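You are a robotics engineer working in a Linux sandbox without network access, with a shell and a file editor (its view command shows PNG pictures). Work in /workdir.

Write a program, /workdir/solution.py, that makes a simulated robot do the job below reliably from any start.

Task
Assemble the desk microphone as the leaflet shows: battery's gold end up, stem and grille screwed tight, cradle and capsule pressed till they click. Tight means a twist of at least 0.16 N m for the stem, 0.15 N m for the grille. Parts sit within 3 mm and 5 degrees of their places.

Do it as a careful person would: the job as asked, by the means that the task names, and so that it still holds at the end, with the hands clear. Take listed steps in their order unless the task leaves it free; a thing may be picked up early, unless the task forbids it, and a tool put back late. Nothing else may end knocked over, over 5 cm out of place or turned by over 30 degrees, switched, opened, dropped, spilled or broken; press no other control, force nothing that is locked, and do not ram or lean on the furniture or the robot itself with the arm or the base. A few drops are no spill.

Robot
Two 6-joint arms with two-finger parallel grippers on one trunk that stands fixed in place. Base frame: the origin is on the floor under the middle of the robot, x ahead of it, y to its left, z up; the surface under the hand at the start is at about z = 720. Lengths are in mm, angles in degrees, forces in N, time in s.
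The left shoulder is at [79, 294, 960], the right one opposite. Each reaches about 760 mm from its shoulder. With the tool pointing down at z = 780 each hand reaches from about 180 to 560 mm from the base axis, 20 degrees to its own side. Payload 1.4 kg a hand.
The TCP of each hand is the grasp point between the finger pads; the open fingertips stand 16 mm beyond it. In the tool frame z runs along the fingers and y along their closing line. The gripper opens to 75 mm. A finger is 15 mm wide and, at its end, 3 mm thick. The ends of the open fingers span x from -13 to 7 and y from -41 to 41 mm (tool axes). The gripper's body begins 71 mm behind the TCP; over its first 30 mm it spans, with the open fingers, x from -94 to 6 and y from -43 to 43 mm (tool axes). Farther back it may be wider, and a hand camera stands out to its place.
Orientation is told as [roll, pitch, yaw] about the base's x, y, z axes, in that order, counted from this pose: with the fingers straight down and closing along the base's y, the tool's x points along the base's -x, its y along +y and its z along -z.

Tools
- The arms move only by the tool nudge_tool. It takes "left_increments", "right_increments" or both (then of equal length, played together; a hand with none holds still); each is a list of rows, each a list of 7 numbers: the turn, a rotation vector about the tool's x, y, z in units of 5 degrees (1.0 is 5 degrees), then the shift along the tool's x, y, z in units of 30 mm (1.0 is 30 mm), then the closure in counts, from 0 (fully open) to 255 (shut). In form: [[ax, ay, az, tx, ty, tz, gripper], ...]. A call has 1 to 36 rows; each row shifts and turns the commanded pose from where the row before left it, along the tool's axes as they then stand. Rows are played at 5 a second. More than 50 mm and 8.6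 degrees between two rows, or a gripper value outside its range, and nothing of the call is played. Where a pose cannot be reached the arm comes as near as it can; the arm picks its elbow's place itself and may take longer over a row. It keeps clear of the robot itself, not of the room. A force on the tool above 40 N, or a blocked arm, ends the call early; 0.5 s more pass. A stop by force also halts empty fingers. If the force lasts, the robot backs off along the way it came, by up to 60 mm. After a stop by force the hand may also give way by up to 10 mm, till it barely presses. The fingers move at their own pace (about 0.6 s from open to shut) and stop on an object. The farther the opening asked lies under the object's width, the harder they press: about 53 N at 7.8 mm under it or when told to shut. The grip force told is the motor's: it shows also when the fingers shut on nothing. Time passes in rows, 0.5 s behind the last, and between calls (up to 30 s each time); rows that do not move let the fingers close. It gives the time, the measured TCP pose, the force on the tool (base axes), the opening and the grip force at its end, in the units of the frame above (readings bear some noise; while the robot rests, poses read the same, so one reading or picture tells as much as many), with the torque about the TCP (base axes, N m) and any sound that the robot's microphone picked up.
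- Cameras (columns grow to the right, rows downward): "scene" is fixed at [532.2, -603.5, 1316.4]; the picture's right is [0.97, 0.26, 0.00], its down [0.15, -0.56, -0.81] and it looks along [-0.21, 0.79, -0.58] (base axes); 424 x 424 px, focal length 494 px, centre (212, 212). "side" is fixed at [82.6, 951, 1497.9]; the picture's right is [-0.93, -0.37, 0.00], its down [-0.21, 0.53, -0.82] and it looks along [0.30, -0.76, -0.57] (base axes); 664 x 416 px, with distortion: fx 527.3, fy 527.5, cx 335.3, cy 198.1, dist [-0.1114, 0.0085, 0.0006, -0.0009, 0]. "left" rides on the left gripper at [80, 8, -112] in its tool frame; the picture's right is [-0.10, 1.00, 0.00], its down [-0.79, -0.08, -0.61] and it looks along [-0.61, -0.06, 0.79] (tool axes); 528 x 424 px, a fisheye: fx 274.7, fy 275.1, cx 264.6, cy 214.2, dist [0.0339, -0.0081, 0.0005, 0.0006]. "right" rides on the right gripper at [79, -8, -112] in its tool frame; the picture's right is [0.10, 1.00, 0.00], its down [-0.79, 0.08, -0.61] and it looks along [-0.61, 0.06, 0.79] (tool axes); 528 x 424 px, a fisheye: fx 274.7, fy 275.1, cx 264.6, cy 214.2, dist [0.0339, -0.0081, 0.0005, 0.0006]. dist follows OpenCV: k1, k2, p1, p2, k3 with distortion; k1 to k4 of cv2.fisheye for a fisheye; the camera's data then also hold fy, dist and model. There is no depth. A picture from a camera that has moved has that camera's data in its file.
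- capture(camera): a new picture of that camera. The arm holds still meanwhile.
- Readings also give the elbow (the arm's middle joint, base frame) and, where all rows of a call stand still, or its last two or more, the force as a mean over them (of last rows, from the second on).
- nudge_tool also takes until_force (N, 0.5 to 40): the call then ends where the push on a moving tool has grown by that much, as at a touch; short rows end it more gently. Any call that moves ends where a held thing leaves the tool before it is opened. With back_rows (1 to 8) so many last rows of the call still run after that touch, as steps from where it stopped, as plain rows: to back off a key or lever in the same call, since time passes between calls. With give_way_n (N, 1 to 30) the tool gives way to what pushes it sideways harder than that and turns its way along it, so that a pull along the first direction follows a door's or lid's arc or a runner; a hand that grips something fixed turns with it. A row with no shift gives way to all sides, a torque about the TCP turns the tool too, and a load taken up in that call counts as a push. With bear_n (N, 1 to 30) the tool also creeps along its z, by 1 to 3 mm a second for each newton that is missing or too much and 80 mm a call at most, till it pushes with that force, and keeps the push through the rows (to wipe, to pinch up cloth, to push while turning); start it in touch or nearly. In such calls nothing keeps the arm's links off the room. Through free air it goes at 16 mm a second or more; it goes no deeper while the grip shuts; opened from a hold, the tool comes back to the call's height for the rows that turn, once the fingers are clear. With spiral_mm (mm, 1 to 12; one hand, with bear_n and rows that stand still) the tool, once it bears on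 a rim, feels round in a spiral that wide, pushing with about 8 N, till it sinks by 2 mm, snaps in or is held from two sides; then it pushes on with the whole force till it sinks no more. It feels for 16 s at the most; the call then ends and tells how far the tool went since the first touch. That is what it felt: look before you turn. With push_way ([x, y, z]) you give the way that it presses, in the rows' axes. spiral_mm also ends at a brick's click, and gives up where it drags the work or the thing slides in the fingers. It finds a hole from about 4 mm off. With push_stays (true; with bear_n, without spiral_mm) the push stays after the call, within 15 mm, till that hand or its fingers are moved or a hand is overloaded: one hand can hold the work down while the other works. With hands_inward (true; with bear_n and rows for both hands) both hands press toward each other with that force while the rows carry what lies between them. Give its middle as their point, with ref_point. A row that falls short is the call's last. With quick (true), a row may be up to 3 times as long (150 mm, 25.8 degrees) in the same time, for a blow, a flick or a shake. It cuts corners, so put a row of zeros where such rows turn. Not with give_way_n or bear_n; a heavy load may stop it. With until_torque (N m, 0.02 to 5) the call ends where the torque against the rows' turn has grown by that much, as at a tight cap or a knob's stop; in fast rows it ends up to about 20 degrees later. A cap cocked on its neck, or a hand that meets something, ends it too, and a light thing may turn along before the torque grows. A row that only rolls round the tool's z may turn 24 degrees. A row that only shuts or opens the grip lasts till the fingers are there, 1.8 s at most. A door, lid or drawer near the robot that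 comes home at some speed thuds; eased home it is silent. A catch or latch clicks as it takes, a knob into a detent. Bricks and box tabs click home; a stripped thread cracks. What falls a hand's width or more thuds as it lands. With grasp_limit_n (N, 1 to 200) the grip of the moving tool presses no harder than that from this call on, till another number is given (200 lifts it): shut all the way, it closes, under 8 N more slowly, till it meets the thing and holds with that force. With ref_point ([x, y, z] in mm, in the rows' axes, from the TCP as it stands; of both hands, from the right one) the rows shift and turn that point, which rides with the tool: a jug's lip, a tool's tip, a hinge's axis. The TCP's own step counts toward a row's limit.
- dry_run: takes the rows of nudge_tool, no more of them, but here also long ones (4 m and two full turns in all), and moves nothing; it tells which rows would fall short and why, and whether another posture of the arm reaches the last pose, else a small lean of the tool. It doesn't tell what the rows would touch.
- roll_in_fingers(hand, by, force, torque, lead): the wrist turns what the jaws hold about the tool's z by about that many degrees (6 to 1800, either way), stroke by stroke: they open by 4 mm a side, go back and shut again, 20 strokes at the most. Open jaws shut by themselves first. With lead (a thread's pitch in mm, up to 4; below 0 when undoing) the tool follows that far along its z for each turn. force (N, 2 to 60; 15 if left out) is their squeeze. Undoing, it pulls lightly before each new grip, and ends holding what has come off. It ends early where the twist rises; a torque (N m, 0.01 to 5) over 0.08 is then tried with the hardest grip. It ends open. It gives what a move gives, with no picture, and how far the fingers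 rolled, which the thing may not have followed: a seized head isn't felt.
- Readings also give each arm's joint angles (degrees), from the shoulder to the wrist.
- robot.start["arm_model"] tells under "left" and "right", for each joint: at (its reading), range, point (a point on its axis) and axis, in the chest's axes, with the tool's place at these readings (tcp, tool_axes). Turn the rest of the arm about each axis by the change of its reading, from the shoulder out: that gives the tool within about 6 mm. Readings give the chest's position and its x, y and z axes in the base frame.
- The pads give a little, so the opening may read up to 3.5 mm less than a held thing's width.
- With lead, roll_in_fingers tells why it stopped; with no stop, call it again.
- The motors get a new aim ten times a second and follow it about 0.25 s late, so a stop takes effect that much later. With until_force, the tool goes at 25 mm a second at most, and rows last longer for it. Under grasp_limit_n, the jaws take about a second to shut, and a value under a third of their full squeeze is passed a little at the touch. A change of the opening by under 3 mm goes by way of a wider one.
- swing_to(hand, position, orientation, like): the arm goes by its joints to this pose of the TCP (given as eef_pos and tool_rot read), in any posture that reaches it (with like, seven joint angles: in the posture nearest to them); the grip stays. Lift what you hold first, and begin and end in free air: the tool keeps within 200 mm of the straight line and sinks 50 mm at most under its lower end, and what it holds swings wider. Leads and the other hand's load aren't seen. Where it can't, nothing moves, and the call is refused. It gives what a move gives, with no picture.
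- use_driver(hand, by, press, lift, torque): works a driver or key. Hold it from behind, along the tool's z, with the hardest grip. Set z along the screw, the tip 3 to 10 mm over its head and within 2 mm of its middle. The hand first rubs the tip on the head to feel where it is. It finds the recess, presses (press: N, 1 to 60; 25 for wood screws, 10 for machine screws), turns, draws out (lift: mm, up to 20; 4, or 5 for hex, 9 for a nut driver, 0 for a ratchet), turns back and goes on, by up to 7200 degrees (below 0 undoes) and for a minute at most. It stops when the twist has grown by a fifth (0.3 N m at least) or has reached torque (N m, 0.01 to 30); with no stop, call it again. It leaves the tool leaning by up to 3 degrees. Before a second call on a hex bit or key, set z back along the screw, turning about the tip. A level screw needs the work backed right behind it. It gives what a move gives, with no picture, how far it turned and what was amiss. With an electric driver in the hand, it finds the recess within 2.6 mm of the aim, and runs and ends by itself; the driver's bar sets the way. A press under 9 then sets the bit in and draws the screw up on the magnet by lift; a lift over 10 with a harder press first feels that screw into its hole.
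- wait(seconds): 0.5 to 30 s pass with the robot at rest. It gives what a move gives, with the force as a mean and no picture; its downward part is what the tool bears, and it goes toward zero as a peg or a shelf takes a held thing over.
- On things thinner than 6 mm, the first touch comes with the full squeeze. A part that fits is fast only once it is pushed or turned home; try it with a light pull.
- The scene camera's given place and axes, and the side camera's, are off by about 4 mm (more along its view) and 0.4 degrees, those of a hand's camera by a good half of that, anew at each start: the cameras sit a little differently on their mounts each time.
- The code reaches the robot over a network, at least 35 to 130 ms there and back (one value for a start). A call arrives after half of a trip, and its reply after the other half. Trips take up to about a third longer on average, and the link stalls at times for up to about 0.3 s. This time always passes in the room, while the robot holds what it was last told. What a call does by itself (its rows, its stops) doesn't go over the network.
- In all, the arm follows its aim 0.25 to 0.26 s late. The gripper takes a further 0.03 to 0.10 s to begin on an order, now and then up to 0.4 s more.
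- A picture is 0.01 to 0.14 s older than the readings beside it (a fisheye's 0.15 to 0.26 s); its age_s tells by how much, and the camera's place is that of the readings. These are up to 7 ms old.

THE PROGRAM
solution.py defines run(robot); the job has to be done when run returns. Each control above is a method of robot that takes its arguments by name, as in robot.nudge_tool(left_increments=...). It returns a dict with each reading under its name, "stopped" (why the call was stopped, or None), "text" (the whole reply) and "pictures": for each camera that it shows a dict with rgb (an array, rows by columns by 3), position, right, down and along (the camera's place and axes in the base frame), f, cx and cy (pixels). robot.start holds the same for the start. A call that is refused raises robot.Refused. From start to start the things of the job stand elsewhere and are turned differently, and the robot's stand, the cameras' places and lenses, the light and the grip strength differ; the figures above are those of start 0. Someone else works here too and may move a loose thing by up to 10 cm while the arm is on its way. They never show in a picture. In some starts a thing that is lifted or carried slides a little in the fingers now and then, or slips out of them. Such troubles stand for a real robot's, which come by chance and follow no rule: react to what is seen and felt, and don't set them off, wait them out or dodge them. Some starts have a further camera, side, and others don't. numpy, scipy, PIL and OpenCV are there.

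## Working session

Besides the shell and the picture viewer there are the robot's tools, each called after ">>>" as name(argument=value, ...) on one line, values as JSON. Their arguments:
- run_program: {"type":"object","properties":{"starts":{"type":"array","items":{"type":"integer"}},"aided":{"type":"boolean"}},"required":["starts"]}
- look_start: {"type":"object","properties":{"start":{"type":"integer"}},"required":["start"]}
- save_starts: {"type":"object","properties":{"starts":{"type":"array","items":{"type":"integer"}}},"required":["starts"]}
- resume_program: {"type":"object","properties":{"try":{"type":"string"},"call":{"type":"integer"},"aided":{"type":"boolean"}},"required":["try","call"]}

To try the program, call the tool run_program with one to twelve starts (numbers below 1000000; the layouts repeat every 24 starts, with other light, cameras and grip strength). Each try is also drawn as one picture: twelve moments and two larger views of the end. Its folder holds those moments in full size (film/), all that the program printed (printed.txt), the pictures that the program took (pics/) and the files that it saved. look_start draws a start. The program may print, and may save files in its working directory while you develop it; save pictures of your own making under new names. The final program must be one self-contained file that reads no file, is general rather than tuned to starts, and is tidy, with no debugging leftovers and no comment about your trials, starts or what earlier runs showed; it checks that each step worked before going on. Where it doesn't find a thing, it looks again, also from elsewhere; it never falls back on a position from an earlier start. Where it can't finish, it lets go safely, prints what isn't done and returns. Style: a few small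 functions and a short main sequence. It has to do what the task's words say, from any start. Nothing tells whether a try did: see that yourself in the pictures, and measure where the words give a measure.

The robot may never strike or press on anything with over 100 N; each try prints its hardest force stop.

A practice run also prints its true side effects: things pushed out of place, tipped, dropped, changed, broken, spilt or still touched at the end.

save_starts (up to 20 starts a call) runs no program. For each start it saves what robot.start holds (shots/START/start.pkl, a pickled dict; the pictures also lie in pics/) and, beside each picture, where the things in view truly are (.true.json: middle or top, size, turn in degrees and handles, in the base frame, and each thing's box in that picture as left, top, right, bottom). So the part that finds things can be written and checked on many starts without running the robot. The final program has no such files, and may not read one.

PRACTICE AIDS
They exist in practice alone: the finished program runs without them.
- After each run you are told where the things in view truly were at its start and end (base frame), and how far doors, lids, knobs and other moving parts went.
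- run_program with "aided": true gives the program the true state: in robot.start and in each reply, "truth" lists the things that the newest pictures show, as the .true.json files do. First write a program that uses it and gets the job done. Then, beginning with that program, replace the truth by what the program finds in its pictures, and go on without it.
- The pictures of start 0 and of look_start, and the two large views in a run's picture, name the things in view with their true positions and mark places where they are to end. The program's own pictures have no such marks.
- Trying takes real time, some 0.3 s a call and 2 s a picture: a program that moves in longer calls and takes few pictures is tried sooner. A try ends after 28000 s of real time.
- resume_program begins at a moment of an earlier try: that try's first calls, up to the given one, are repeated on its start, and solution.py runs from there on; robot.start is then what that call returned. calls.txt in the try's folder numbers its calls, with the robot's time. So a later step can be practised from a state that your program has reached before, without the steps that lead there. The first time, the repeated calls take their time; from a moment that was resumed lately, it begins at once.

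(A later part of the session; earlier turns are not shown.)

```bash
cd /workdir; ls src tools; wc -l src/*; cat src/a_geom.py src/b_vision.py
```

```text
src:
a_geom.py
b_vision.py
c_arm.py
d_move.py
e_find.py
f_world.py
g_plan.py

tools:
__pycache__
ba.py
build.sh
c1.py
c2.py
c3.py
c4.py
c5.py
c6.py
c7.py
c8.py
dev.py
h.py
kin.py
last.sh
ld.py
m.py
mic.py
mic_old.py
mont.py
p1.py
p2.py
replay.py
summ.py
sv.py
t1.py
t10.py
t11.py
t12.py
t13.py
t14.py
t15.py
t16.py
t17.py
t2.py
t3.py
t4.py
t5.py
t6.py
t7.py
t8.py
t9.py
vis.py
  201 src/a_geom.py
  235 src/b_vision.py
  108 src/c_arm.py
  178 src/d_move.py
  111 src/e_find.py
  119 src/f_world.py
   95 src/g_plan.py
 1047 total
"""Assembles the desk microphone with two light arms and their hand cameras.

Lengths are in mm, angles in degrees, poses are 4x4 matrices in the base frame.
The arms' readings are some degrees off, so every picture is matched against edge models of the
parts, and a Kalman filter estimates the parts' poses and each arm's errors together.
"""
import functools
import itertools
from collections import namedtuple

import cv2
import numpy as np
from scipy.ndimage import distance_transform_edt
from scipy.spatial import ConvexHull
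from scipy.spatial.distance import cdist
from scipy.spatial.transform import Rotation

TABLE_Z = 720.0
X, Y, Z = np.eye(3)
RANDOM = np.random.default_rng(0)


class Trouble(Exception):
    """A step did not work."""


# ---------------------------------------------------------------------------------- poses

def frame(shift=(0, 0, 0), turn=(0, 0, 0)):
    """Pose(s) from shift(s) and rotation vector(s)."""
    shift, turn = np.broadcast_arrays(np.asarray(shift, float), np.asarray(turn, float))
    pose = np.zeros(shift.shape[:-1] + (4, 4))
    rotation = Rotation.from_rotvec(np.radians(turn).reshape(-1, 3))
    pose[..., :3, :3] = rotation.as_matrix().reshape(shift.shape + (3,))
    pose[..., :3, 3], pose[..., 3, 3] = shift, 1
    return pose


def spin(axis, angle):
    return frame(turn=np.multiply.outer(angle, axis))


def turn_of(pose):
    return Rotation.from_matrix(pose[..., :3, :3]).as_rotvec(degrees=True)


def carry(pose, points):
    """Points (n, 3) given in the frame of pose(s), in the frame that those are given in."""
    return points @ np.swapaxes(pose[..., :3, :3], -1, -2) + pose[..., None, :3, 3]


def inv(pose):
    return np.linalg.inv(pose)


def norm(vectors):
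    return np.linalg.norm(vectors, axis=-1)


def adjoint(pose):
    """Maps a small shift and turn along a pose's own axes to the same about the base's origin."""
    axes = pose[:3, :3]
    lever = np.radians(np.cross(pose[:3, 3], axes.T).T)
    return np.block([[axes, lever], [np.zeros((3, 3)), axes]])


def between(start, end, shares):
    """Poses on the straight way from start to end."""
    shares = np.asarray(shares, float)[:, None]
    poses = start @ frame(turn=shares * turn_of(inv(start) @ end))
    poses[:, :3, 3] += shares * (end[:3, 3] - start[:3, 3])
    return poses


def raised(pose, height):
    return frame(np.multiply.outer(height, Z)) @ pose


# --------------------------------------------------------------------------------- shapes

def ring(radius, z, centre=(0, 0), count=32):
    angles = np.linspace(0, 2 * np.pi, count, endpoint=False)
    return np.c_[radius * np.cos(angles) + centre[0], radius * np.sin(angles) + centre[1],
                 np.full(count, z)]


def lathe(*profile, centre=(0, 0)):
    return np.vstack([ring(radius, z, centre) for radius, z in profile])


def oblong(x0, x1, y0, y1, z, corner=0.0):
    """A level rectangle with rounded corners."""
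    arc = ring(corner, z, count=16) if corner else np.tile([0.0, 0, z], (16, 1))
    centres = [(x1 - corner, y1 - corner), (x0 + corner, y1 - corner),
               (x0 + corner, y0 + corner), (x1 - corner, y0 + corner)]
    return np.array([arc[(4 * k + j) % 16] + [*centres[k], 0] for k in range(4) for j in range(5)])


def box(x0, x1, y0, y1, z0, z1):
    return np.array(list(itertools.product((x0, x1), (y0, y1), (z0, z1))), float)


def along(start, end, spacing):
    """Rows of (point, direction) along a line."""
    length = norm(end - start)
    count = max(1, round(length / spacing))
    return [[*(start + (end - start) * (k + 0.5) / count), *((end - start) / length)]
            for k in range(count) if length > 0.1]


class Shape:
    """Convex solids, and closed lines on them that show as edges."""

    def __init__(self, solids, lines=(), sunk=(), spacing=3.0, outlined=True):
        self.solids = [np.array(solid, float) for solid in solids]
        self.planes, edges = [], []
        for solid in self.solids:
            hull = ConvexHull(solid)
            self.planes.append(np.unique(hull.equations.round(3), axis=0))
            for face, k in itertools.product(range(len(hull.simplices) * outlined), range(3)):
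                other = hull.neighbors[face, k]
                sides = hull.equations[[face, other], :3]
                if other > face and sides[0] @ sides[1] < 0.9999:
                    ends = solid[np.delete(hull.simplices[face], k)]
                    edges += [[*row, *sides.ravel(), 1.5] for row in along(*ends, spacing)]
        for depth, group in ((1.5, lines), (10, sunk)):
            for line in map(np.array, group):
                for ends in zip(line, np.roll(line, -1, axis=0)[:len(line) - (len(line) == 2)]):
                    edges += [[*row, *Z, *-Z, depth] for row in along(*ends, spacing)]
        self.edges = np.array(edges).reshape(-1, 13)
        self.height = max(solid[:, 2].max() for solid in self.solids)

    def edges_from(self, eye):
        """Points, directions and depths below the surface of the lines and the outline."""
        view = eye - self.edges[:, :3]
        one, other = ((view * self.edges[:, k:k + 3]).sum(1) for k in (6, 9))
        edges = self.edges[one * other < 0]
        return edges[:, :3], edges[:, 3:6], edges[:, 12]

    def hides(self, points, eye, depths, grown):
        """Whether the solids, grown by so much, stand between the eye and the points."""
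        view = eye - points
        starts = points + view * (depths / norm(view))[:, None]
        hidden = np.zeros(len(points), bool)
        for planes in self.planes:
            rate = view @ planes[:, :3].T + 1e-9
            crossing = (grown - planes[:, 3] - starts @ planes[:, :3].T) / rate
            enter = np.where(rate < 0, crossing, 0).max(1).clip(0)
            hidden |= enter < np.where(rate > 0, crossing, 1).min(1).clip(None, 1)
        return hidden

    def distance(self, points):
        """A lower bound on the points' distance from the solids."""
        result = np.full(points.shape[:-1], np.inf)
        for solid, planes in zip(self.solids, self.planes):
            gap = norm(np.maximum(0, np.maximum(solid.min(0) - points, points - solid.max(0))))
            near = gap < 40
            faces = (points[near] @ planes[:, :3].T + planes[:, 3]).max(-1)
            gap[near] = np.where(faces > 0, np.maximum(faces, gap[near]), faces)
            result = np.minimum(result, gap)
        return result


def finger(side):
    """A finger in the tool's frame, with its pad in the plane y = 0."""
    tip = [(-8, 0, 15.4), (5.3, 0, 15.4), (5.4, 2.1, 15.4), (-8, 2.1, 15.4)]
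    waist = [(-29, 0, -16.7), (7.6, 0, -16.7), (7.6, 6.1, -16.7), (-29, 6.1, -16.7)]
    root = [(-52, 0, -50), (7.9, 0, -50), (7.9, 19.8, -50), (-52, 19.8, -50)]
    lines = [[(-7.7, 0, 13.9), (-39.4, 0, -32)], [(5.44, 2.2, 14.24), (7.61, 6.12, -16.7)],
             [(7.61, 6.12, -16.7), (7.88, 19.79, -49.9)], [(-5.9, 0.23, 15), (-0.9, 0.35, 15.36)]]
    solids = [tip + waist, waist + root, box(-94, 11, 0, 23, -72, -50)]
    return Shape([np.array(solid) * (1, side, 1) for solid in solids],
                 [np.array(line) * (1, side, 1) for line in lines], outlined=False)


STUD, SOCKET, PLATE = 11.5, -46.5, 17.5       # on the foot: two places along its y, and its top
SHEET = np.array([(-210.4, -60.3, 4.7), (210.4, -60.3, 4.7), (210.4, 17.2, 295), (-210.4, 17.2, 295)])
DISC = [carry(frame((0, 0, 146), (90, 0, 0)), ring(30, z)) for z in (-3.8, 3.8)]
SHAPES = {
    "foot": Shape([np.vstack([oblong(-w, w, -w - 11.6, w + 11.6, z, 12)
                              for w, z in ((51, 0), (52, 1.5), (52, 15.8), (50.5, PLATE))]),
                   lathe((4.8, PLATE), (4.8, 29), (4, 30), centre=(0, STUD))],
                  [oblong(-6.6, 6.6, SOCKET - 4.6, SOCKET + 4.6, PLATE)], spacing=5),
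    "stem": Shape([lathe((13, 0), (13, 35.3), (12.4, 36)), lathe((5.9, 36), (5.9, 46.8), (4.8, 48))],
                  [ring(12.5, 36), ring(4.8, 48, count=12)]),
    "cradle": Shape([lathe((12, 0), (12, 12)), lathe((26.7, 12), (26.7, 40.7))], [ring(22.1, 41), ring(26.7, 40.7)]),
    "body": Shape([lathe((20, 0), (20.9, 1.3), (20.9, 59), (19.5, 61)), lathe((18.5, 61), (18.5, 70.9))],
                  [ring(13.65, 70.8), ring(18.4, 70.9)], sunk=[ring(7.5, 64, count=16)]),
    "battery": Shape([lathe((6.9, 0.4), (6.9, 48.7))], [ring(6.75, 48.7, count=16), ring(6.95, 33.6, count=16)]),
    "capsule": Shape([lathe((12.9, 0), (12.9, 30), (11, 32))], [ring(10.5, 32.1)]),
    "sleeve": Shape([lathe((17.4, 0), (17.4, 29.2), (15, 32))], [ring(17.4, 29.2)]),
    "grille": Shape([lathe((22, 0), (22, 43.4), (19, 47))], [ring(19, 47), ring(21.9, 43.4)]),
    "shield": Shape([box(-6, 6, -4, 4, 0, 24), box(-3.3, 3.3, -3.3, 3.3, 24, 117), np.vstack(DISC)],
                    spacing=4),
    "holder": Shape([np.vstack([oblong(-86, 38, -18, 18, z, 4) for z in (0, 16.2)])],
                    [oblong(-86, 38, -18, 18, 16.2, 4), ring(7.5, 16.2, (-66, 0), 16)], spacing=6),
    "leaflet": Shape([np.vstack([SHEET, oblong(-210, 210, -60, 60, 0)])], [SHEET], spacing=12,
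                     outlined=False),
}
FINGERS = {side: finger(side) for side in (-1, 1)}
PALM = Shape([box(-94, 8, -45, 45, -101, -58)], outlined=False)


# ------------------------------------------------------------------------------- pictures

MATERIALS = {                                 # logs of brightness, redness and blueness; their spreads
    "table": (-0.15, -0.01, 0, 0.5, 0.035, 0.03), "mirror": (-0.5, -0.02, 0, 0.35, 0.04, 0.03),
    "steel": (-0.1, 0.13, 0.075, 0.45, 0.03, 0.035), "white": (0.25, 0.13, 0.06, 0.25, 0.04, 0.04),
    "dark": (-1.3, 0.14, 0.11, 0.7, 0.04, 0.04), "black": (-2.3, 0.13, 0.1, 0.4, 0.1, 0.07),
    "cord": (-1.7, 0.4, 0.02, 0.4, 0.2, 0.05), "blue": (-1.4, -0.27, 0.62, 0.45, 0.14, 0.2),
    "green": (-0.9, -0.45, -0.38, 0.4, 0.18, 0.15), "gold": (-0.5, 0.22, -0.62, 0.5, 0.08, 0.22),
    "orange": (-0.6, 0.72, -0.72, 0.7, 0.17, 0.22),
}


class Picture:
    """A hand camera's fisheye picture, prepared for finding edges."""

    def __init__(self, data):
        self.data = data
        self.rgb = cv2.GaussianBlur(data["rgb"].astype(np.float32) / 255, (0, 0), 0.6)
        self.size = np.array(self.rgb.shape[1::-1])
        self.slopes = [cv2.Sobel(self.rgb, cv2.CV_32F, *order, ksize=1) / 2 for order in ((1, 0), (0, 1))]
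        gain = 1 / (0.25 + cv2.blur(self.rgb.max(2), (9, 9)))
        across = [norm(self.slopes[0] * np.float32(np.cos(a)) + self.slopes[1] * np.float32(np.sin(a))) * gain
                  for a in np.arange(8) * np.pi / 8]
        clear = [np.maximum(across[k] - across[k - 4], 0) for k in range(8)]
        self.edginess = np.array([cv2.GaussianBlur(c / (c + 0.03), (0, 0), 0.7) for c in clear])

    def materials(self):
        """How well each pixel's colour, beside the green table's, fits each material (0 to 1)."""
        red, green, blue = np.moveaxis(np.log(self.rgb + 0.04), -1, 0)
        colours = np.dstack([green, red - green, blue - green])
        plain = colours[(green > -1.7) & (abs(colours[..., 1:]) < 0.35).all(-1)]
        greenness = -plain[:, 1:].mean(1)
        colours -= np.median(plain[greenness > np.percentile(greenness, 95) - 0.04], axis=0)
        return {name: 1 / (1 + (norm((colours - row[:3]) / row[3:]) / 2.5) ** 4) for name, row in MATERIALS.items()}

    def project(self, points):
        """Pixels of points in the camera's frame."""
        data = self.data
        radius = norm(points[..., :2]) + 1e-9
        angle = np.arctan2(radius, points[..., 2])
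        scale = angle * np.polyval([*data["dist"][::-1], 1], np.minimum(angle, 1.4) ** 2) / radius
        return points[..., :2] * scale[..., None] * (data["f"], data["fy"]) + (data["cx"] - 0.5, data["cy"] - 0.5)

    def shows(self, pixels):
        offset = np.abs(pixels - self.size / 2)
        return (offset < self.size / 2 - 4).all(-1) & (norm(offset) < 0.55 * self.size[0])

    def index(self, pixels):
        return tuple(np.moveaxis(np.rint(pixels).clip(0, self.size - 1).astype(int), -1, 0)[::-1])

    def edge_score(self, pixels, normals):
        """How clearly the picture has an edge across each normal (0 to 1)."""
        bins = np.rint(np.arctan2(normals[..., 1], normals[..., 0]) * 8 / np.pi).astype(int) % 8
        return self.edginess[(bins, *self.index(pixels))]

    def nearest_edges(self, pixels, normals, reach):
        """How far along each normal the best edge lies, and how much to trust it."""
        steps = np.arange(-reach - 1, reach + 1.1, 0.5)
        probes = (pixels[:, None] + steps[:, None] * normals[:, None]).astype(np.float32)
        dx, dy = (cv2.remap(slope, probes, None, cv2.INTER_LINEAR) for slope in self.slopes)
        nx, ny = normals.T[..., None, None]
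        across, lengthwise = norm(dx * nx + dy * ny), norm(dy * nx - dx * ny)
        mid = across[:, 2:-2]
        peak = (mid >= across[:, 1:-3]) & (mid > across[:, 3:-1]) & (mid > 1.5 * lengthwise[:, 2:-2])
        best = (peak * np.sqrt(mid) * np.exp(-0.5 * (steps[2:-2] / reach) ** 2)).argmax(1) + 2
        before, top, after = (across[np.arange(len(best)), best + k] for k in (-2, 0, 2))
        offsets = steps[best] + (0.5 * (before - after) / (before - 2 * top + after - 1e-9)).clip(-0.5, 0.5)
        return offsets, peak.any(1) * ((top - 0.008) / 0.04).clip(0, 1)


# --------------------------------------------------------------------------------- filter

class Filter:
    """The joint covariance of all that is estimated."""

    def __init__(self):
        self.covariance, self.members = np.zeros((0, 0)), []

    def add(self, member, spread):
        count = len(self.covariance)
        self.covariance = np.pad(self.covariance, (0, len(spread)))
        self.members.append(member)
        index = np.arange(count, count + len(spread))
        self.loosen(index, spread)
        return index

    def loosen(self, index, spread, kept=0.0):
        """Keeps a share of these values' errors, and adds new ones."""
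        self.covariance[:, index] *= kept
        self.covariance.T[:, index] *= kept
        self.covariance[index, index] += np.square(spread)

    def nudge(self, step):
        for member in self.members:
            member.nudge(step[member.index])

    def gain(self, rows):
        spread = self.covariance @ rows.T
        return np.linalg.solve(rows @ spread + np.eye(len(rows)), spread.T).T


class Body:
    """Something rigid whose pose is estimated, on its parent (None: the room)."""

    def __init__(self, name, shape, estimate):
        self.name, self.shape, self.estimate = name, shape, estimate
        self.parent, self.local, self.known, self.missed, self.rated = None, np.eye(4), False, 0, 0
        self.index = estimate.add(self, np.zeros(6))
        self.freedom = np.array([1, 1, 0, 0, 0, name in ("foot", "holder", "leaflet")])

    @property
    def pose(self):
        return self.parent.pose @ self.local if self.parent else self.local

    def put(self, parent, local, spread):
        self.parent, self.local, self.known, self.missed = parent, local, True, 0
        self.estimate.loosen(self.index, spread)

    def slacken(self, spread):
        """Lets the body have shifted and turned by so much in its parent's frame."""
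        root = adjoint(inv(self.local)) * spread
        self.estimate.covariance[np.ix_(self.index, self.index)] += root @ root.T

    def nudge(self, step):
        self.local = self.local @ frame(step[:3], step[3:])

    def motion(self):
        """How the body moves with each estimated value."""
        motion = self.parent.motion() if self.parent else np.zeros((6, len(self.estimate.covariance)))
        motion[:, self.index] += adjoint(self.pose)
        return motion


def hidden(points, camera, bodies, depths=1.5):
    """Which points, each allowed to lie so deep under a surface, these bodies hide from the camera."""
    result, depths = np.zeros(len(points), bool), np.broadcast_to(depths, len(points))
    for body in bodies:
        there, left = inv(body.pose), ~result
        result[left] = body.shape.hides(carry(there, points[left]), (there @ camera.pose)[:3, 3], depths[left],
                                        2.0 if body.name == "hand" else -0.6)
    return result


class Sighting:
    """A body's visible edges in one picture."""

    def __init__(self, body, camera, picture, others):
        self.body, self.camera, self.picture = body, camera, picture
        view = inv(camera.pose) @ body.pose
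        points, directions, depths = body.shape.edges_from(inv(view)[:3, 3])
        keep = picture.shows(picture.project(carry(view, points)))
        keep[keep] = ~hidden(carry(body.pose, points[keep]), camera, others, depths[keep])
        self.points, self.directions = points[keep], directions[keep]
        self.share, self.score, self.seen = keep.sum() / max(len(keep), 1), 0.0, False

    def linearise(self):
        """Pixels, edge normals, the pixels' change with the body's pose, and that pose's change
        with each estimated value."""
        view, project = inv(self.camera.pose) @ self.body.pose, self.picture.project
        pixels = project(carry(view, self.points))
        ahead = project(carry(view, self.points + 0.1 * self.directions)) - pixels
        normals = ahead[:, ::-1] * (1, -1) / (norm(ahead)[:, None] + 1e-12)
        steps = 0.01 * np.eye(6)
        change = (project(carry(view @ frame(steps[:, :3], steps[:, 3:]), self.points)) - pixels) / 0.01
        motion = adjoint(inv(self.body.pose)) @ (self.body.motion() - self.camera.motion())
        return pixels, normals, change, motion

    def search(self, spread=None):
        """Finds the step to the best fitting pose, within a spread or what the estimate allows."""
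        pixels, normals, change, motion = self.linearise()
        values, vectors = np.linalg.eigh(motion @ self.body.estimate.covariance @ motion.T)
        root = vectors * np.sqrt(values.clip(0)) if spread is None else np.diag(spread)
        change = np.tensordot(root.T, change, 1)
        blur = np.sqrt((change ** 2).sum((0, 2)).mean())
        best = np.zeros(6)
        for width, count in ((1.6, int(np.clip(40 * blur ** 2, 100, 5000))), (3 / max(blur, 3), 300), (1 / max(blur, 2), 200)):
            tries = best + np.vstack([np.zeros(6), RANDOM.normal(0, width, (count, 6))])
            scores = self.picture.edge_score(pixels + np.tensordot(tries, change, 1), normals).mean(1)
            winner = np.argmax(scores - 0.003 * (tries ** 2).sum(1))
            best = tries[winner]
        self.step, self.score, self.blur = root @ best, scores[winner], blur

    def equations(self, reach, step=np.zeros(6)):
        """Six weighted equations on the estimated values, from the edges near the body's."""
        pixels, normals, change, motion = self.linearise()
        slopes = (change * normals).sum(-1).T
        offsets, trust = self.picture.nearest_edges(pixels + np.tensordot(step, change, 1), normals, reach)
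        self.quality = np.mean(trust.clip(0, 0.3) / 0.3 * (abs(offsets) < 0.8))
        weights = trust / (1 + (3 * offsets / reach) ** 2) ** 2
        weights = np.sqrt(weights / (1 + weights.sum() / 30)) / 0.35
        basis, triangle = np.linalg.qr(slopes * weights[:, None])
        return triangle @ motion, basis.T @ (weights * (offsets + slopes @ step))

    def match(self, spread):
        """Searches for the body; the wider the search, the better it has to fit."""
        self.search(spread)
        rows, misses = self.equations(2, self.step)
        self.seen = self.score > np.interp(self.blur, (2, 8), (0.2, 0.45)) and self.quality > 0.3
        if self.seen and self.blur > 5 and self.body.name in PATCHES and self.body.parent is None:
            fit = self.body.pose @ frame(*np.split(self.step, 2))
            self.seen = likeness(PATCHES[self.body.name], fit, self.camera, self.picture) > 0.55
        return rows, misses


def absorb(estimate, camera, picture, bodies, others, spread=None):
    """Corrects the estimate by these bodies in a picture. Returns the sightings of those in view."""
    prior, moved, sightings = estimate.covariance.copy(), 0, {}
    for body in bodies * 2:
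        if body in sightings and (sightings[body].seen or sightings[body].blur < 3):
            continue
        sighting = Sighting(body, camera, picture, [other for other in others if not other.name == body.name == "hand"])
        if len(sighting.points) < 14:
            continue
        sightings[body] = sighting
        rows, misses = sighting.match(spread)
        if sighting.seen:
            gain = estimate.gain(rows)
            estimate.nudge(gain @ misses)
            estimate.covariance -= gain @ rows @ estimate.covariance
            moved = moved + gain @ misses
    seen = [sighting for sighting in sightings.values() if sighting.seen]
    if seen:
        estimate.covariance = prior
        for reach in (2.5, 2, 1.5, 1.5):
            rows, misses = map(np.concatenate, zip(*(sighting.equations(reach) for sighting in seen)))
            gain = estimate.gain(rows)
            step = gain @ (misses + rows @ moved) - moved
            estimate.nudge(step)
            moved = moved + step
        posterior = prior - gain @ rows @ prior
        estimate.covariance = (posterior + posterior.T) / 2
    return sightings
```

```bash
cd /workdir; cat src/c_arm.py src/d_move.py
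```

```text
# ----------------------------------------------------------------------------------- arms

DOWN = spin(Y, 180)                           # the tool pointing down, closing along y
AXES = np.array([Z, Y, Y, Y, X, Z])
LINKS = np.array([(0, 0, 0), (20, 0, 0), (0, 0, 264), (245, 0, 60), (0, 0, -74), (0, 0, 0)], float)
FLANGE = frame((-44, 0, -166.3)) @ DOWN
LIMITS = np.array([(-140, 140), (-88, 118), (-76, 85), (-178, -2), (-88, 88), (-118, 118)], float)


def joint_frames(joints):
    """The frames of the six joints and the tool, from the arm's mount."""
    frames, pose = [], np.eye(4)
    for link, axis, angle in zip(LINKS, AXES, np.moveaxis(joints, -1, 0)):
        pose = pose @ frame(link, np.multiply.outer(angle, axis))
        frames.append(pose)
    return np.stack(frames + [pose @ FLANGE], axis=-3)


def joints_for(tool):
    """Joint angles for tool pose(s) given from the arm's mount; out of reach, the elbow's is -90."""
    wrist = tool @ inv(FLANGE)
    x, y, z = np.moveaxis(wrist[..., :3, 3], -1, 0)
    swivel = np.degrees(np.arctan2(y, x))
    m = spin(Z, -swivel) @ wrist
    pitch = np.arctan2(m[..., 0, 2], m[..., 2, 2])
    out = np.hypot(x, y) - LINKS[1, 0] - LINKS[4, 2] * np.sin(pitch)
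    up = z - LINKS[4, 2] * np.cos(pitch)
    upper, fore = norm(LINKS[2:4])
    cosine = (out ** 2 + up ** 2 - upper ** 2 - fore ** 2) / (2 * upper * fore)
    bend = np.arccos(cosine.clip(-1, 1))
    shoulder = np.arctan2(out, up) - np.arctan2(fore * np.sin(bend), upper + fore * np.cos(bend))
    elbow = np.where(cosine < 1, bend - np.arctan2(LINKS[3, 0], LINKS[3, 2]), -np.pi / 2)
    angles = [shoulder, elbow, pitch - shoulder - elbow, np.arcsin(-m[..., 1, 2].clip(-1, 1)),
              np.arctan2(m[..., 1, 0], m[..., 1, 1])]
    return np.stack([swivel, *map(np.degrees, angles)], axis=-1)


def sag_levers(joints):
    """The lever (m) of the hand's weight about each joint."""
    frames = joint_frames(joints)
    hand = carry(frames[..., 6, :, :], np.array([(-44.0, 0, -125)]))
    axes = (frames[..., :6, :3, :3] @ AXES[..., None])[..., 0]
    return (np.cross(hand - frames[..., :6, :3, 3], -Z) * axes).sum(-1) / 1000


class Kinematics:
    """An arm's estimated errors: joint offsets, sag, play and the shift of its mount."""

    OFFSETS, SAG, PLAY, SHIFT = slice(0, 6), slice(6, 12), slice(12, 18), slice(18, 21)
    PLAY_SPREAD = np.array([0.25, 0.12, 0.18, 0.3, 0.3, 0.3])

    def __init__(self, side, estimate, start):
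        self.side, self.estimate = side, estimate
        swivel, shoulder = np.array(start["arm_model"][side]["point"][:2]) + start["chest position"]
        self.mount = np.array([*swivel[:2], shoulder[2]])
        self.errors = np.zeros(21)
        self.errors[self.SAG], self.joints = (0, 1, 2, 8, 8, 0), np.zeros(6)
        self.index = estimate.add(self, np.r_[1, 1, 1, 3, 2, 2.5, 0, 1, 2, 6, 6, 0, self.PLAY_SPREAD, 10, 6, 6])
        self.take(start)

    def take(self, reading):
        axes = Rotation.from_euler("xyz", reading[f"{self.side}_tool_rot"], degrees=True)
        self.read = frame(reading[f"{self.side}_eef_pos"], axes.as_rotvec(degrees=True)) @ DOWN
        joints = joints_for(frame(-self.mount) @ self.read)
        kept = 1 / (1 + abs(joints - self.joints) / 4)
        self.joints, self.levers = joints, sag_levers(joints)
        self.errors[self.PLAY] *= kept
        self.estimate.loosen(self.index[self.PLAY], self.PLAY_SPREAD * np.sqrt(1 - kept ** 2), kept)
        self.nudge(0)

    def bends(self, levers):
        return self.errors[self.OFFSETS] + self.errors[self.SAG] * levers + self.errors[self.PLAY]

    def nudge(self, step):
        self.errors += step
        self.base = frame(self.mount + self.errors[self.SHIFT])
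        self.frames = self.base @ joint_frames(self.joints + self.bends(self.levers))
        self.pose = self.frames[6]

    def motion(self):
        turns = np.array([adjoint(pose)[:, 3:] @ axis for pose, axis in zip(self.frames, AXES)]).T
        motion = np.zeros((6, len(self.estimate.covariance)))
        motion[:, self.index] = np.hstack([turns, turns * self.levers, turns, np.eye(6, 3)])
        return motion

    def solve(self, poses):
        """The true joint angles that put the tool at these poses."""
        return joints_for(inv(self.base) @ poses)

    def joints_read(self, poses):
        joints = self.solve(poses)
        return joints - self.bends(sag_levers(joints))

    def readings_at(self, poses):
        """What the tool's pose reads at these true poses."""
        return frame(self.mount) @ joint_frames(self.joints_read(poses))[..., 6, :, :]

    def slack(self, poses):
        """How far the joints are from their limits at these poses."""
        joints = self.joints_read(poses)
        return np.minimum(joints - LIMITS[:, 0], LIMITS[:, 1] - joints).min(-1)


def camera_pose(data):
    axes = Rotation.from_matrix(np.array([data["right"], data["down"], data["along"]]).T)
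    return frame(data["position"], axes.as_rotvec(degrees=True))


def beads(start, end, radius):
    """Balls (x, y, z, radius) that cover a rod."""
    count = int(norm(np.subtract(end, start)) / (1.2 * radius)) + 2
    return [[*point, radius] for point in np.linspace(start, end, count)]


def hand_balls(width):
    """Balls that cover the gripper and its camera, in the tool's frame."""
    balls = beads((-44, 0, -100), (-44, 0, -170), 33) + beads((0, 0, -122), (70, 0, -122), 10)
    for y in (-27, 0, 27):
        balls += beads((-77, y, -85), (-11, y, -85), 20)
    for z, front, back, radius in ((13, -6, 3, 2.5), (8, -9, 3, 3), (2, -13, 3, 3.5), (-6, -18, 3, 4),
                                   (-15, -24, 3, 5), (-27, -30, 1, 7), (-41, -38, -1, 10), (-58, -82, -2, 13)):
        for y in np.array((-1, 1)) * (width / 2 + 0.7 * radius):
            balls += beads((front, y, z), (back, y, z), radius)
    return np.array(balls + [[92, 0, -122, 25]])


LINK_BALLS = {2: np.array(beads((0, 0, 30), (245, 0, 60), 34)),
              4: np.array([(64, 0, 0, 40), (35, 0, 0, 36), (-10, 0, 0, 36), (0, 0, 74, 42)], float)}
PLATFORM = Shape([box(-100, 160, -450, 450, 780, 858)]
                 + [lathe((75, 858), (75, 1000), centre=(60, y)) for y in (-300, 300)], outlined=False)


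def stance(point, heading, pitch=0):
    """The tool's pose at a point, with its fingers swung from straight down toward the heading."""
    return frame(point, np.multiply.outer(heading, Z)) @ spin(Y, -np.asarray(pitch)) @ DOWN


class Arm:
    """Moves one arm to true poses, clear of what is known."""

    def __init__(self, side, world):
        self.side, self.world, start = side, world, world.robot.start
        self.kin = Kinematics(side, world.estimate, start)
        self.camera = Body("camera", None, world.estimate)
        self.camera.put(self.kin, inv(self.kin.read) @ camera_pose(start["pictures"][side]), [2.3] * 3 + [0.25] * 3)
        self.hand = [Body("hand", shape, world.estimate) for shape in (FINGERS[-1], FINGERS[1], PALM)]
        self.rest = stance((230, 1.35 * self.kin.mount[1], 985), 0)
        self.closure, self.held = 0, None

    @property
    def pose(self):
        return self.kin.pose

    @property
    def other(self):
        return next(arm for arm in self.world.arms if arm is not self)

    def take(self, reading):
        self.kin.take(reading)
        self.width, self.push = reading[f"{self.side}_width"], reading[f"{self.side}_force"][2]
        for body, side in zip(self.hand, (-1, 1, 0)):
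            body.put(self.kin, frame(side * self.width / 2 * Y), [0, 0.3 * abs(side), 0, 0, 0, 0])

    def balls(self, poses, width, load=None):
        """Centres and radii of balls that cover the arm and its load at these poses."""
        frames = self.kin.base @ joint_frames(self.kin.solve(poses))
        groups = [(6, hand_balls(width)), *LINK_BALLS.items()]
        if load:
            groups.append((6, np.pad(carry(load.local, load.shape.edges[::9, :3]), ((0, 0), (0, 1)))))
        centres = [carry(frames[..., link, :, :], balls[:, :3]) for link, balls in groups]
        return np.concatenate(centres, -2), np.concatenate([balls[:, 3] for _, balls in groups])

    def gaps(self, poses, width, ignored=(), beside=None):
        """Each ball's distance from the nearest obstacle; the other arm may be imagined elsewhere."""
        centres, radii = self.balls(poses, width, None if self.held in ignored else self.held)
        gaps = self.world.clearance(centres, [self.held, *ignored])
        theirs, sizes = self.other.balls(*beside or (self.other.pose, self.other.width))
        near = ((centres > theirs.min(0) - 110) & (centres < theirs.max(0) + 110)).all(-1)
        gaps[near] = np.minimum(gaps[near], (cdist(centres[near], theirs) - sizes).min(1))
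        return gaps - radii

    def room(self, poses, width, ignored=(), beside=None):
        """How well the arm fits at these poses: 0 is touching or out of reach, 1 is ample."""
        room = (self.kin.slack(poses) / 16).clip(0, 1)
        reached = room > 0
        if reached.any():
            gaps = self.gaps(poses[reached], width, ignored, beside)
            ample, hand = np.full(gaps.shape[-1], 30.0), hand_balls(width)
            ample[:len(hand)] = np.interp(-hand[:, 2], (-13, 60, 120), (6, 20, 30))
            centres, radii = self.balls(poses[reached], width)
            tidy = np.interp((self.world.clutter_gaps(centres) - radii).min(-1), (0, 12), (0.5, 1))
            room[reached] = np.minimum(room[reached], (gaps / ample).min(-1)) * tidy
        return room

    def play(self, steps, **options):
        """Plays steps, each a pose in the frame of the one before. Returns why it stopped, if so."""
        rows = [[*turn_of(step) / 5, *step[:3, 3] / 30, self.closure] for step in steps]
        reply = self.world.robot.nudge_tool(**{f"{self.side}_increments": np.array(rows).tolist()}, **options)
        self.world.take(reply)
        return reply["stopped"]

    def follow(self, poses, **options):
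        """Goes through true poses, a row for each. Returns whether a stop on torque ended that."""
        if self.kin.slack(poses).min() < -2:
            raise Trouble(f"the {self.side} arm can't reach that far")
        readings = np.array([self.kin.read, *self.kin.readings_at(poses)])
        steps = inv(readings[:-1]) @ readings[1:]
        for first in range(0, len(steps), 36):
            stopped = self.play(steps[first:first + 36], **options)
            if stopped and "torque grew" not in stopped:
                raise Trouble(stopped)
            if stopped:
                return True
        return False

    def line(self, goal):
        way = inv(self.pose) @ goal
        count = int(max(norm(way[:3, 3]) / 12, norm(turn_of(way)) / 5)) + 1
        self.follow(between(self.pose, goal, np.arange(1, count + 1) / count))

    def creep(self, goal, way, pace=12, push=6):
        """Nears the goal along a way, mending its course step by step, till it is there or is
        pushed up with so many newtons."""
        pushes = [self.push]
        for _ in range(40):
            left = (goal - self.pose)[:3, 3] @ way
            if left < 0.8 or self.push - np.percentile(pushes, 30).clip(-4, 2) > push:
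                break
            self.line(frame(min(np.clip(0.45 * left, 3, pace) - left, 0) * way) @ goal)
            pushes.append(self.push)

    def ease(self):
        """Lifts the hand till it no longer pushes."""
        for _ in range(8):
            if self.push > 3:
                self.line(raised(self.pose, 0.25 * min(self.push, 12)))

    def leg(self, start, end, pace):
        """Poses on the joints' straight way from start to end, setting off and arriving gently."""
        start, end = self.kin.solve(start), self.kin.solve(end)
        poses = joint_frames(np.linspace(start, end, 6))[:, 6]
        steps = inv(poses[:-1]) @ poses[1:]
        count = int(7.9 * max(norm(steps[:, :3, 3]).max(), 6 * norm(turn_of(steps)).max()) / pace) + 2
        shares = np.sin(np.arange(1, count + 1) * np.pi / 2 / count) ** 2
        return self.kin.base @ joint_frames(start + np.outer(shares, end - start))[:, 6]

    def way_to(self, goal, margin, detours):
        """The corners of a short way to the goal that keeps a margin from everything, or None."""
        ends = np.array([self.pose, goal])
        places, leasts = self.balls(ends, self.width, self.held)[0], self.gaps(ends, self.width)

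        def clear(start, end):
            poses = self.leg(start, end, 22)
            gone = norm(self.balls(poses, self.width, self.held)[0][:, None] - places)
            needed = np.minimum(leasts.min(1)[:, None] - 2 + 0.01 * margin * gone, margin).min(1)
            return (self.gaps(poses, self.width) > needed).all()

        def near(end):
            inward = (self.kin.mount - end[:3, 3]) * (1, 1, 0)
            shifts = RANDOM.uniform((-0.05, 0), (0.4, 260), (detours, 2)) @ np.array([inward, Z])
            shifts += RANDOM.normal(0, 0.15, (detours, 3)) * norm(shifts)[:, None]
            poses = frame(shifts) @ end @ frame(np.outer(RANDOM.uniform(-40, 0, detours), Z))
            poses = poses @ spin(Y, RANDOM.normal(0, 0.08, detours) * norm(shifts))
            return [end] + [via for via in poses[self.kin.slack(poses) > 4] if clear(end, via)]

        ways = np.array([(ends[0], *vias, goal) for vias in itertools.product(near(ends[0]), near(goal))])
        lengths = norm(np.diff(self.kin.solve(ways), axis=1) * (4, 4, 3, 2, 2, 1)).sum(1)
        ways = list(ways[lengths.argsort()])
        return next((way for way in ways[:40] + ways[40::len(ways) // 150 + 1] if clear(*way[1:3])), None)

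    def travel(self, goal):
        """Goes to a pose by a way that keeps clear of everything."""
        if abs(goal - self.pose)[:3, 3].max() < 10 and norm(turn_of(inv(goal) @ self.pose)) < 4:
            return
        for margin, detours in ((25, 1), (25, 25), (18, 60), (8, 120)):
            way = self.way_to(goal, margin, detours)
            if way is not None:
                self.follow(np.vstack([self.leg(a, b, 36) for a, b in zip(way, way[1:]) if (a != b).any()]))
                return
        raise Trouble(f"the {self.side} arm has no clear way")

    def set_grip(self, width, **options):
        self.closure = float(np.clip(255 * (1 - width / 75), 0, 255))
        self.play([np.eye(4)], **options)
```

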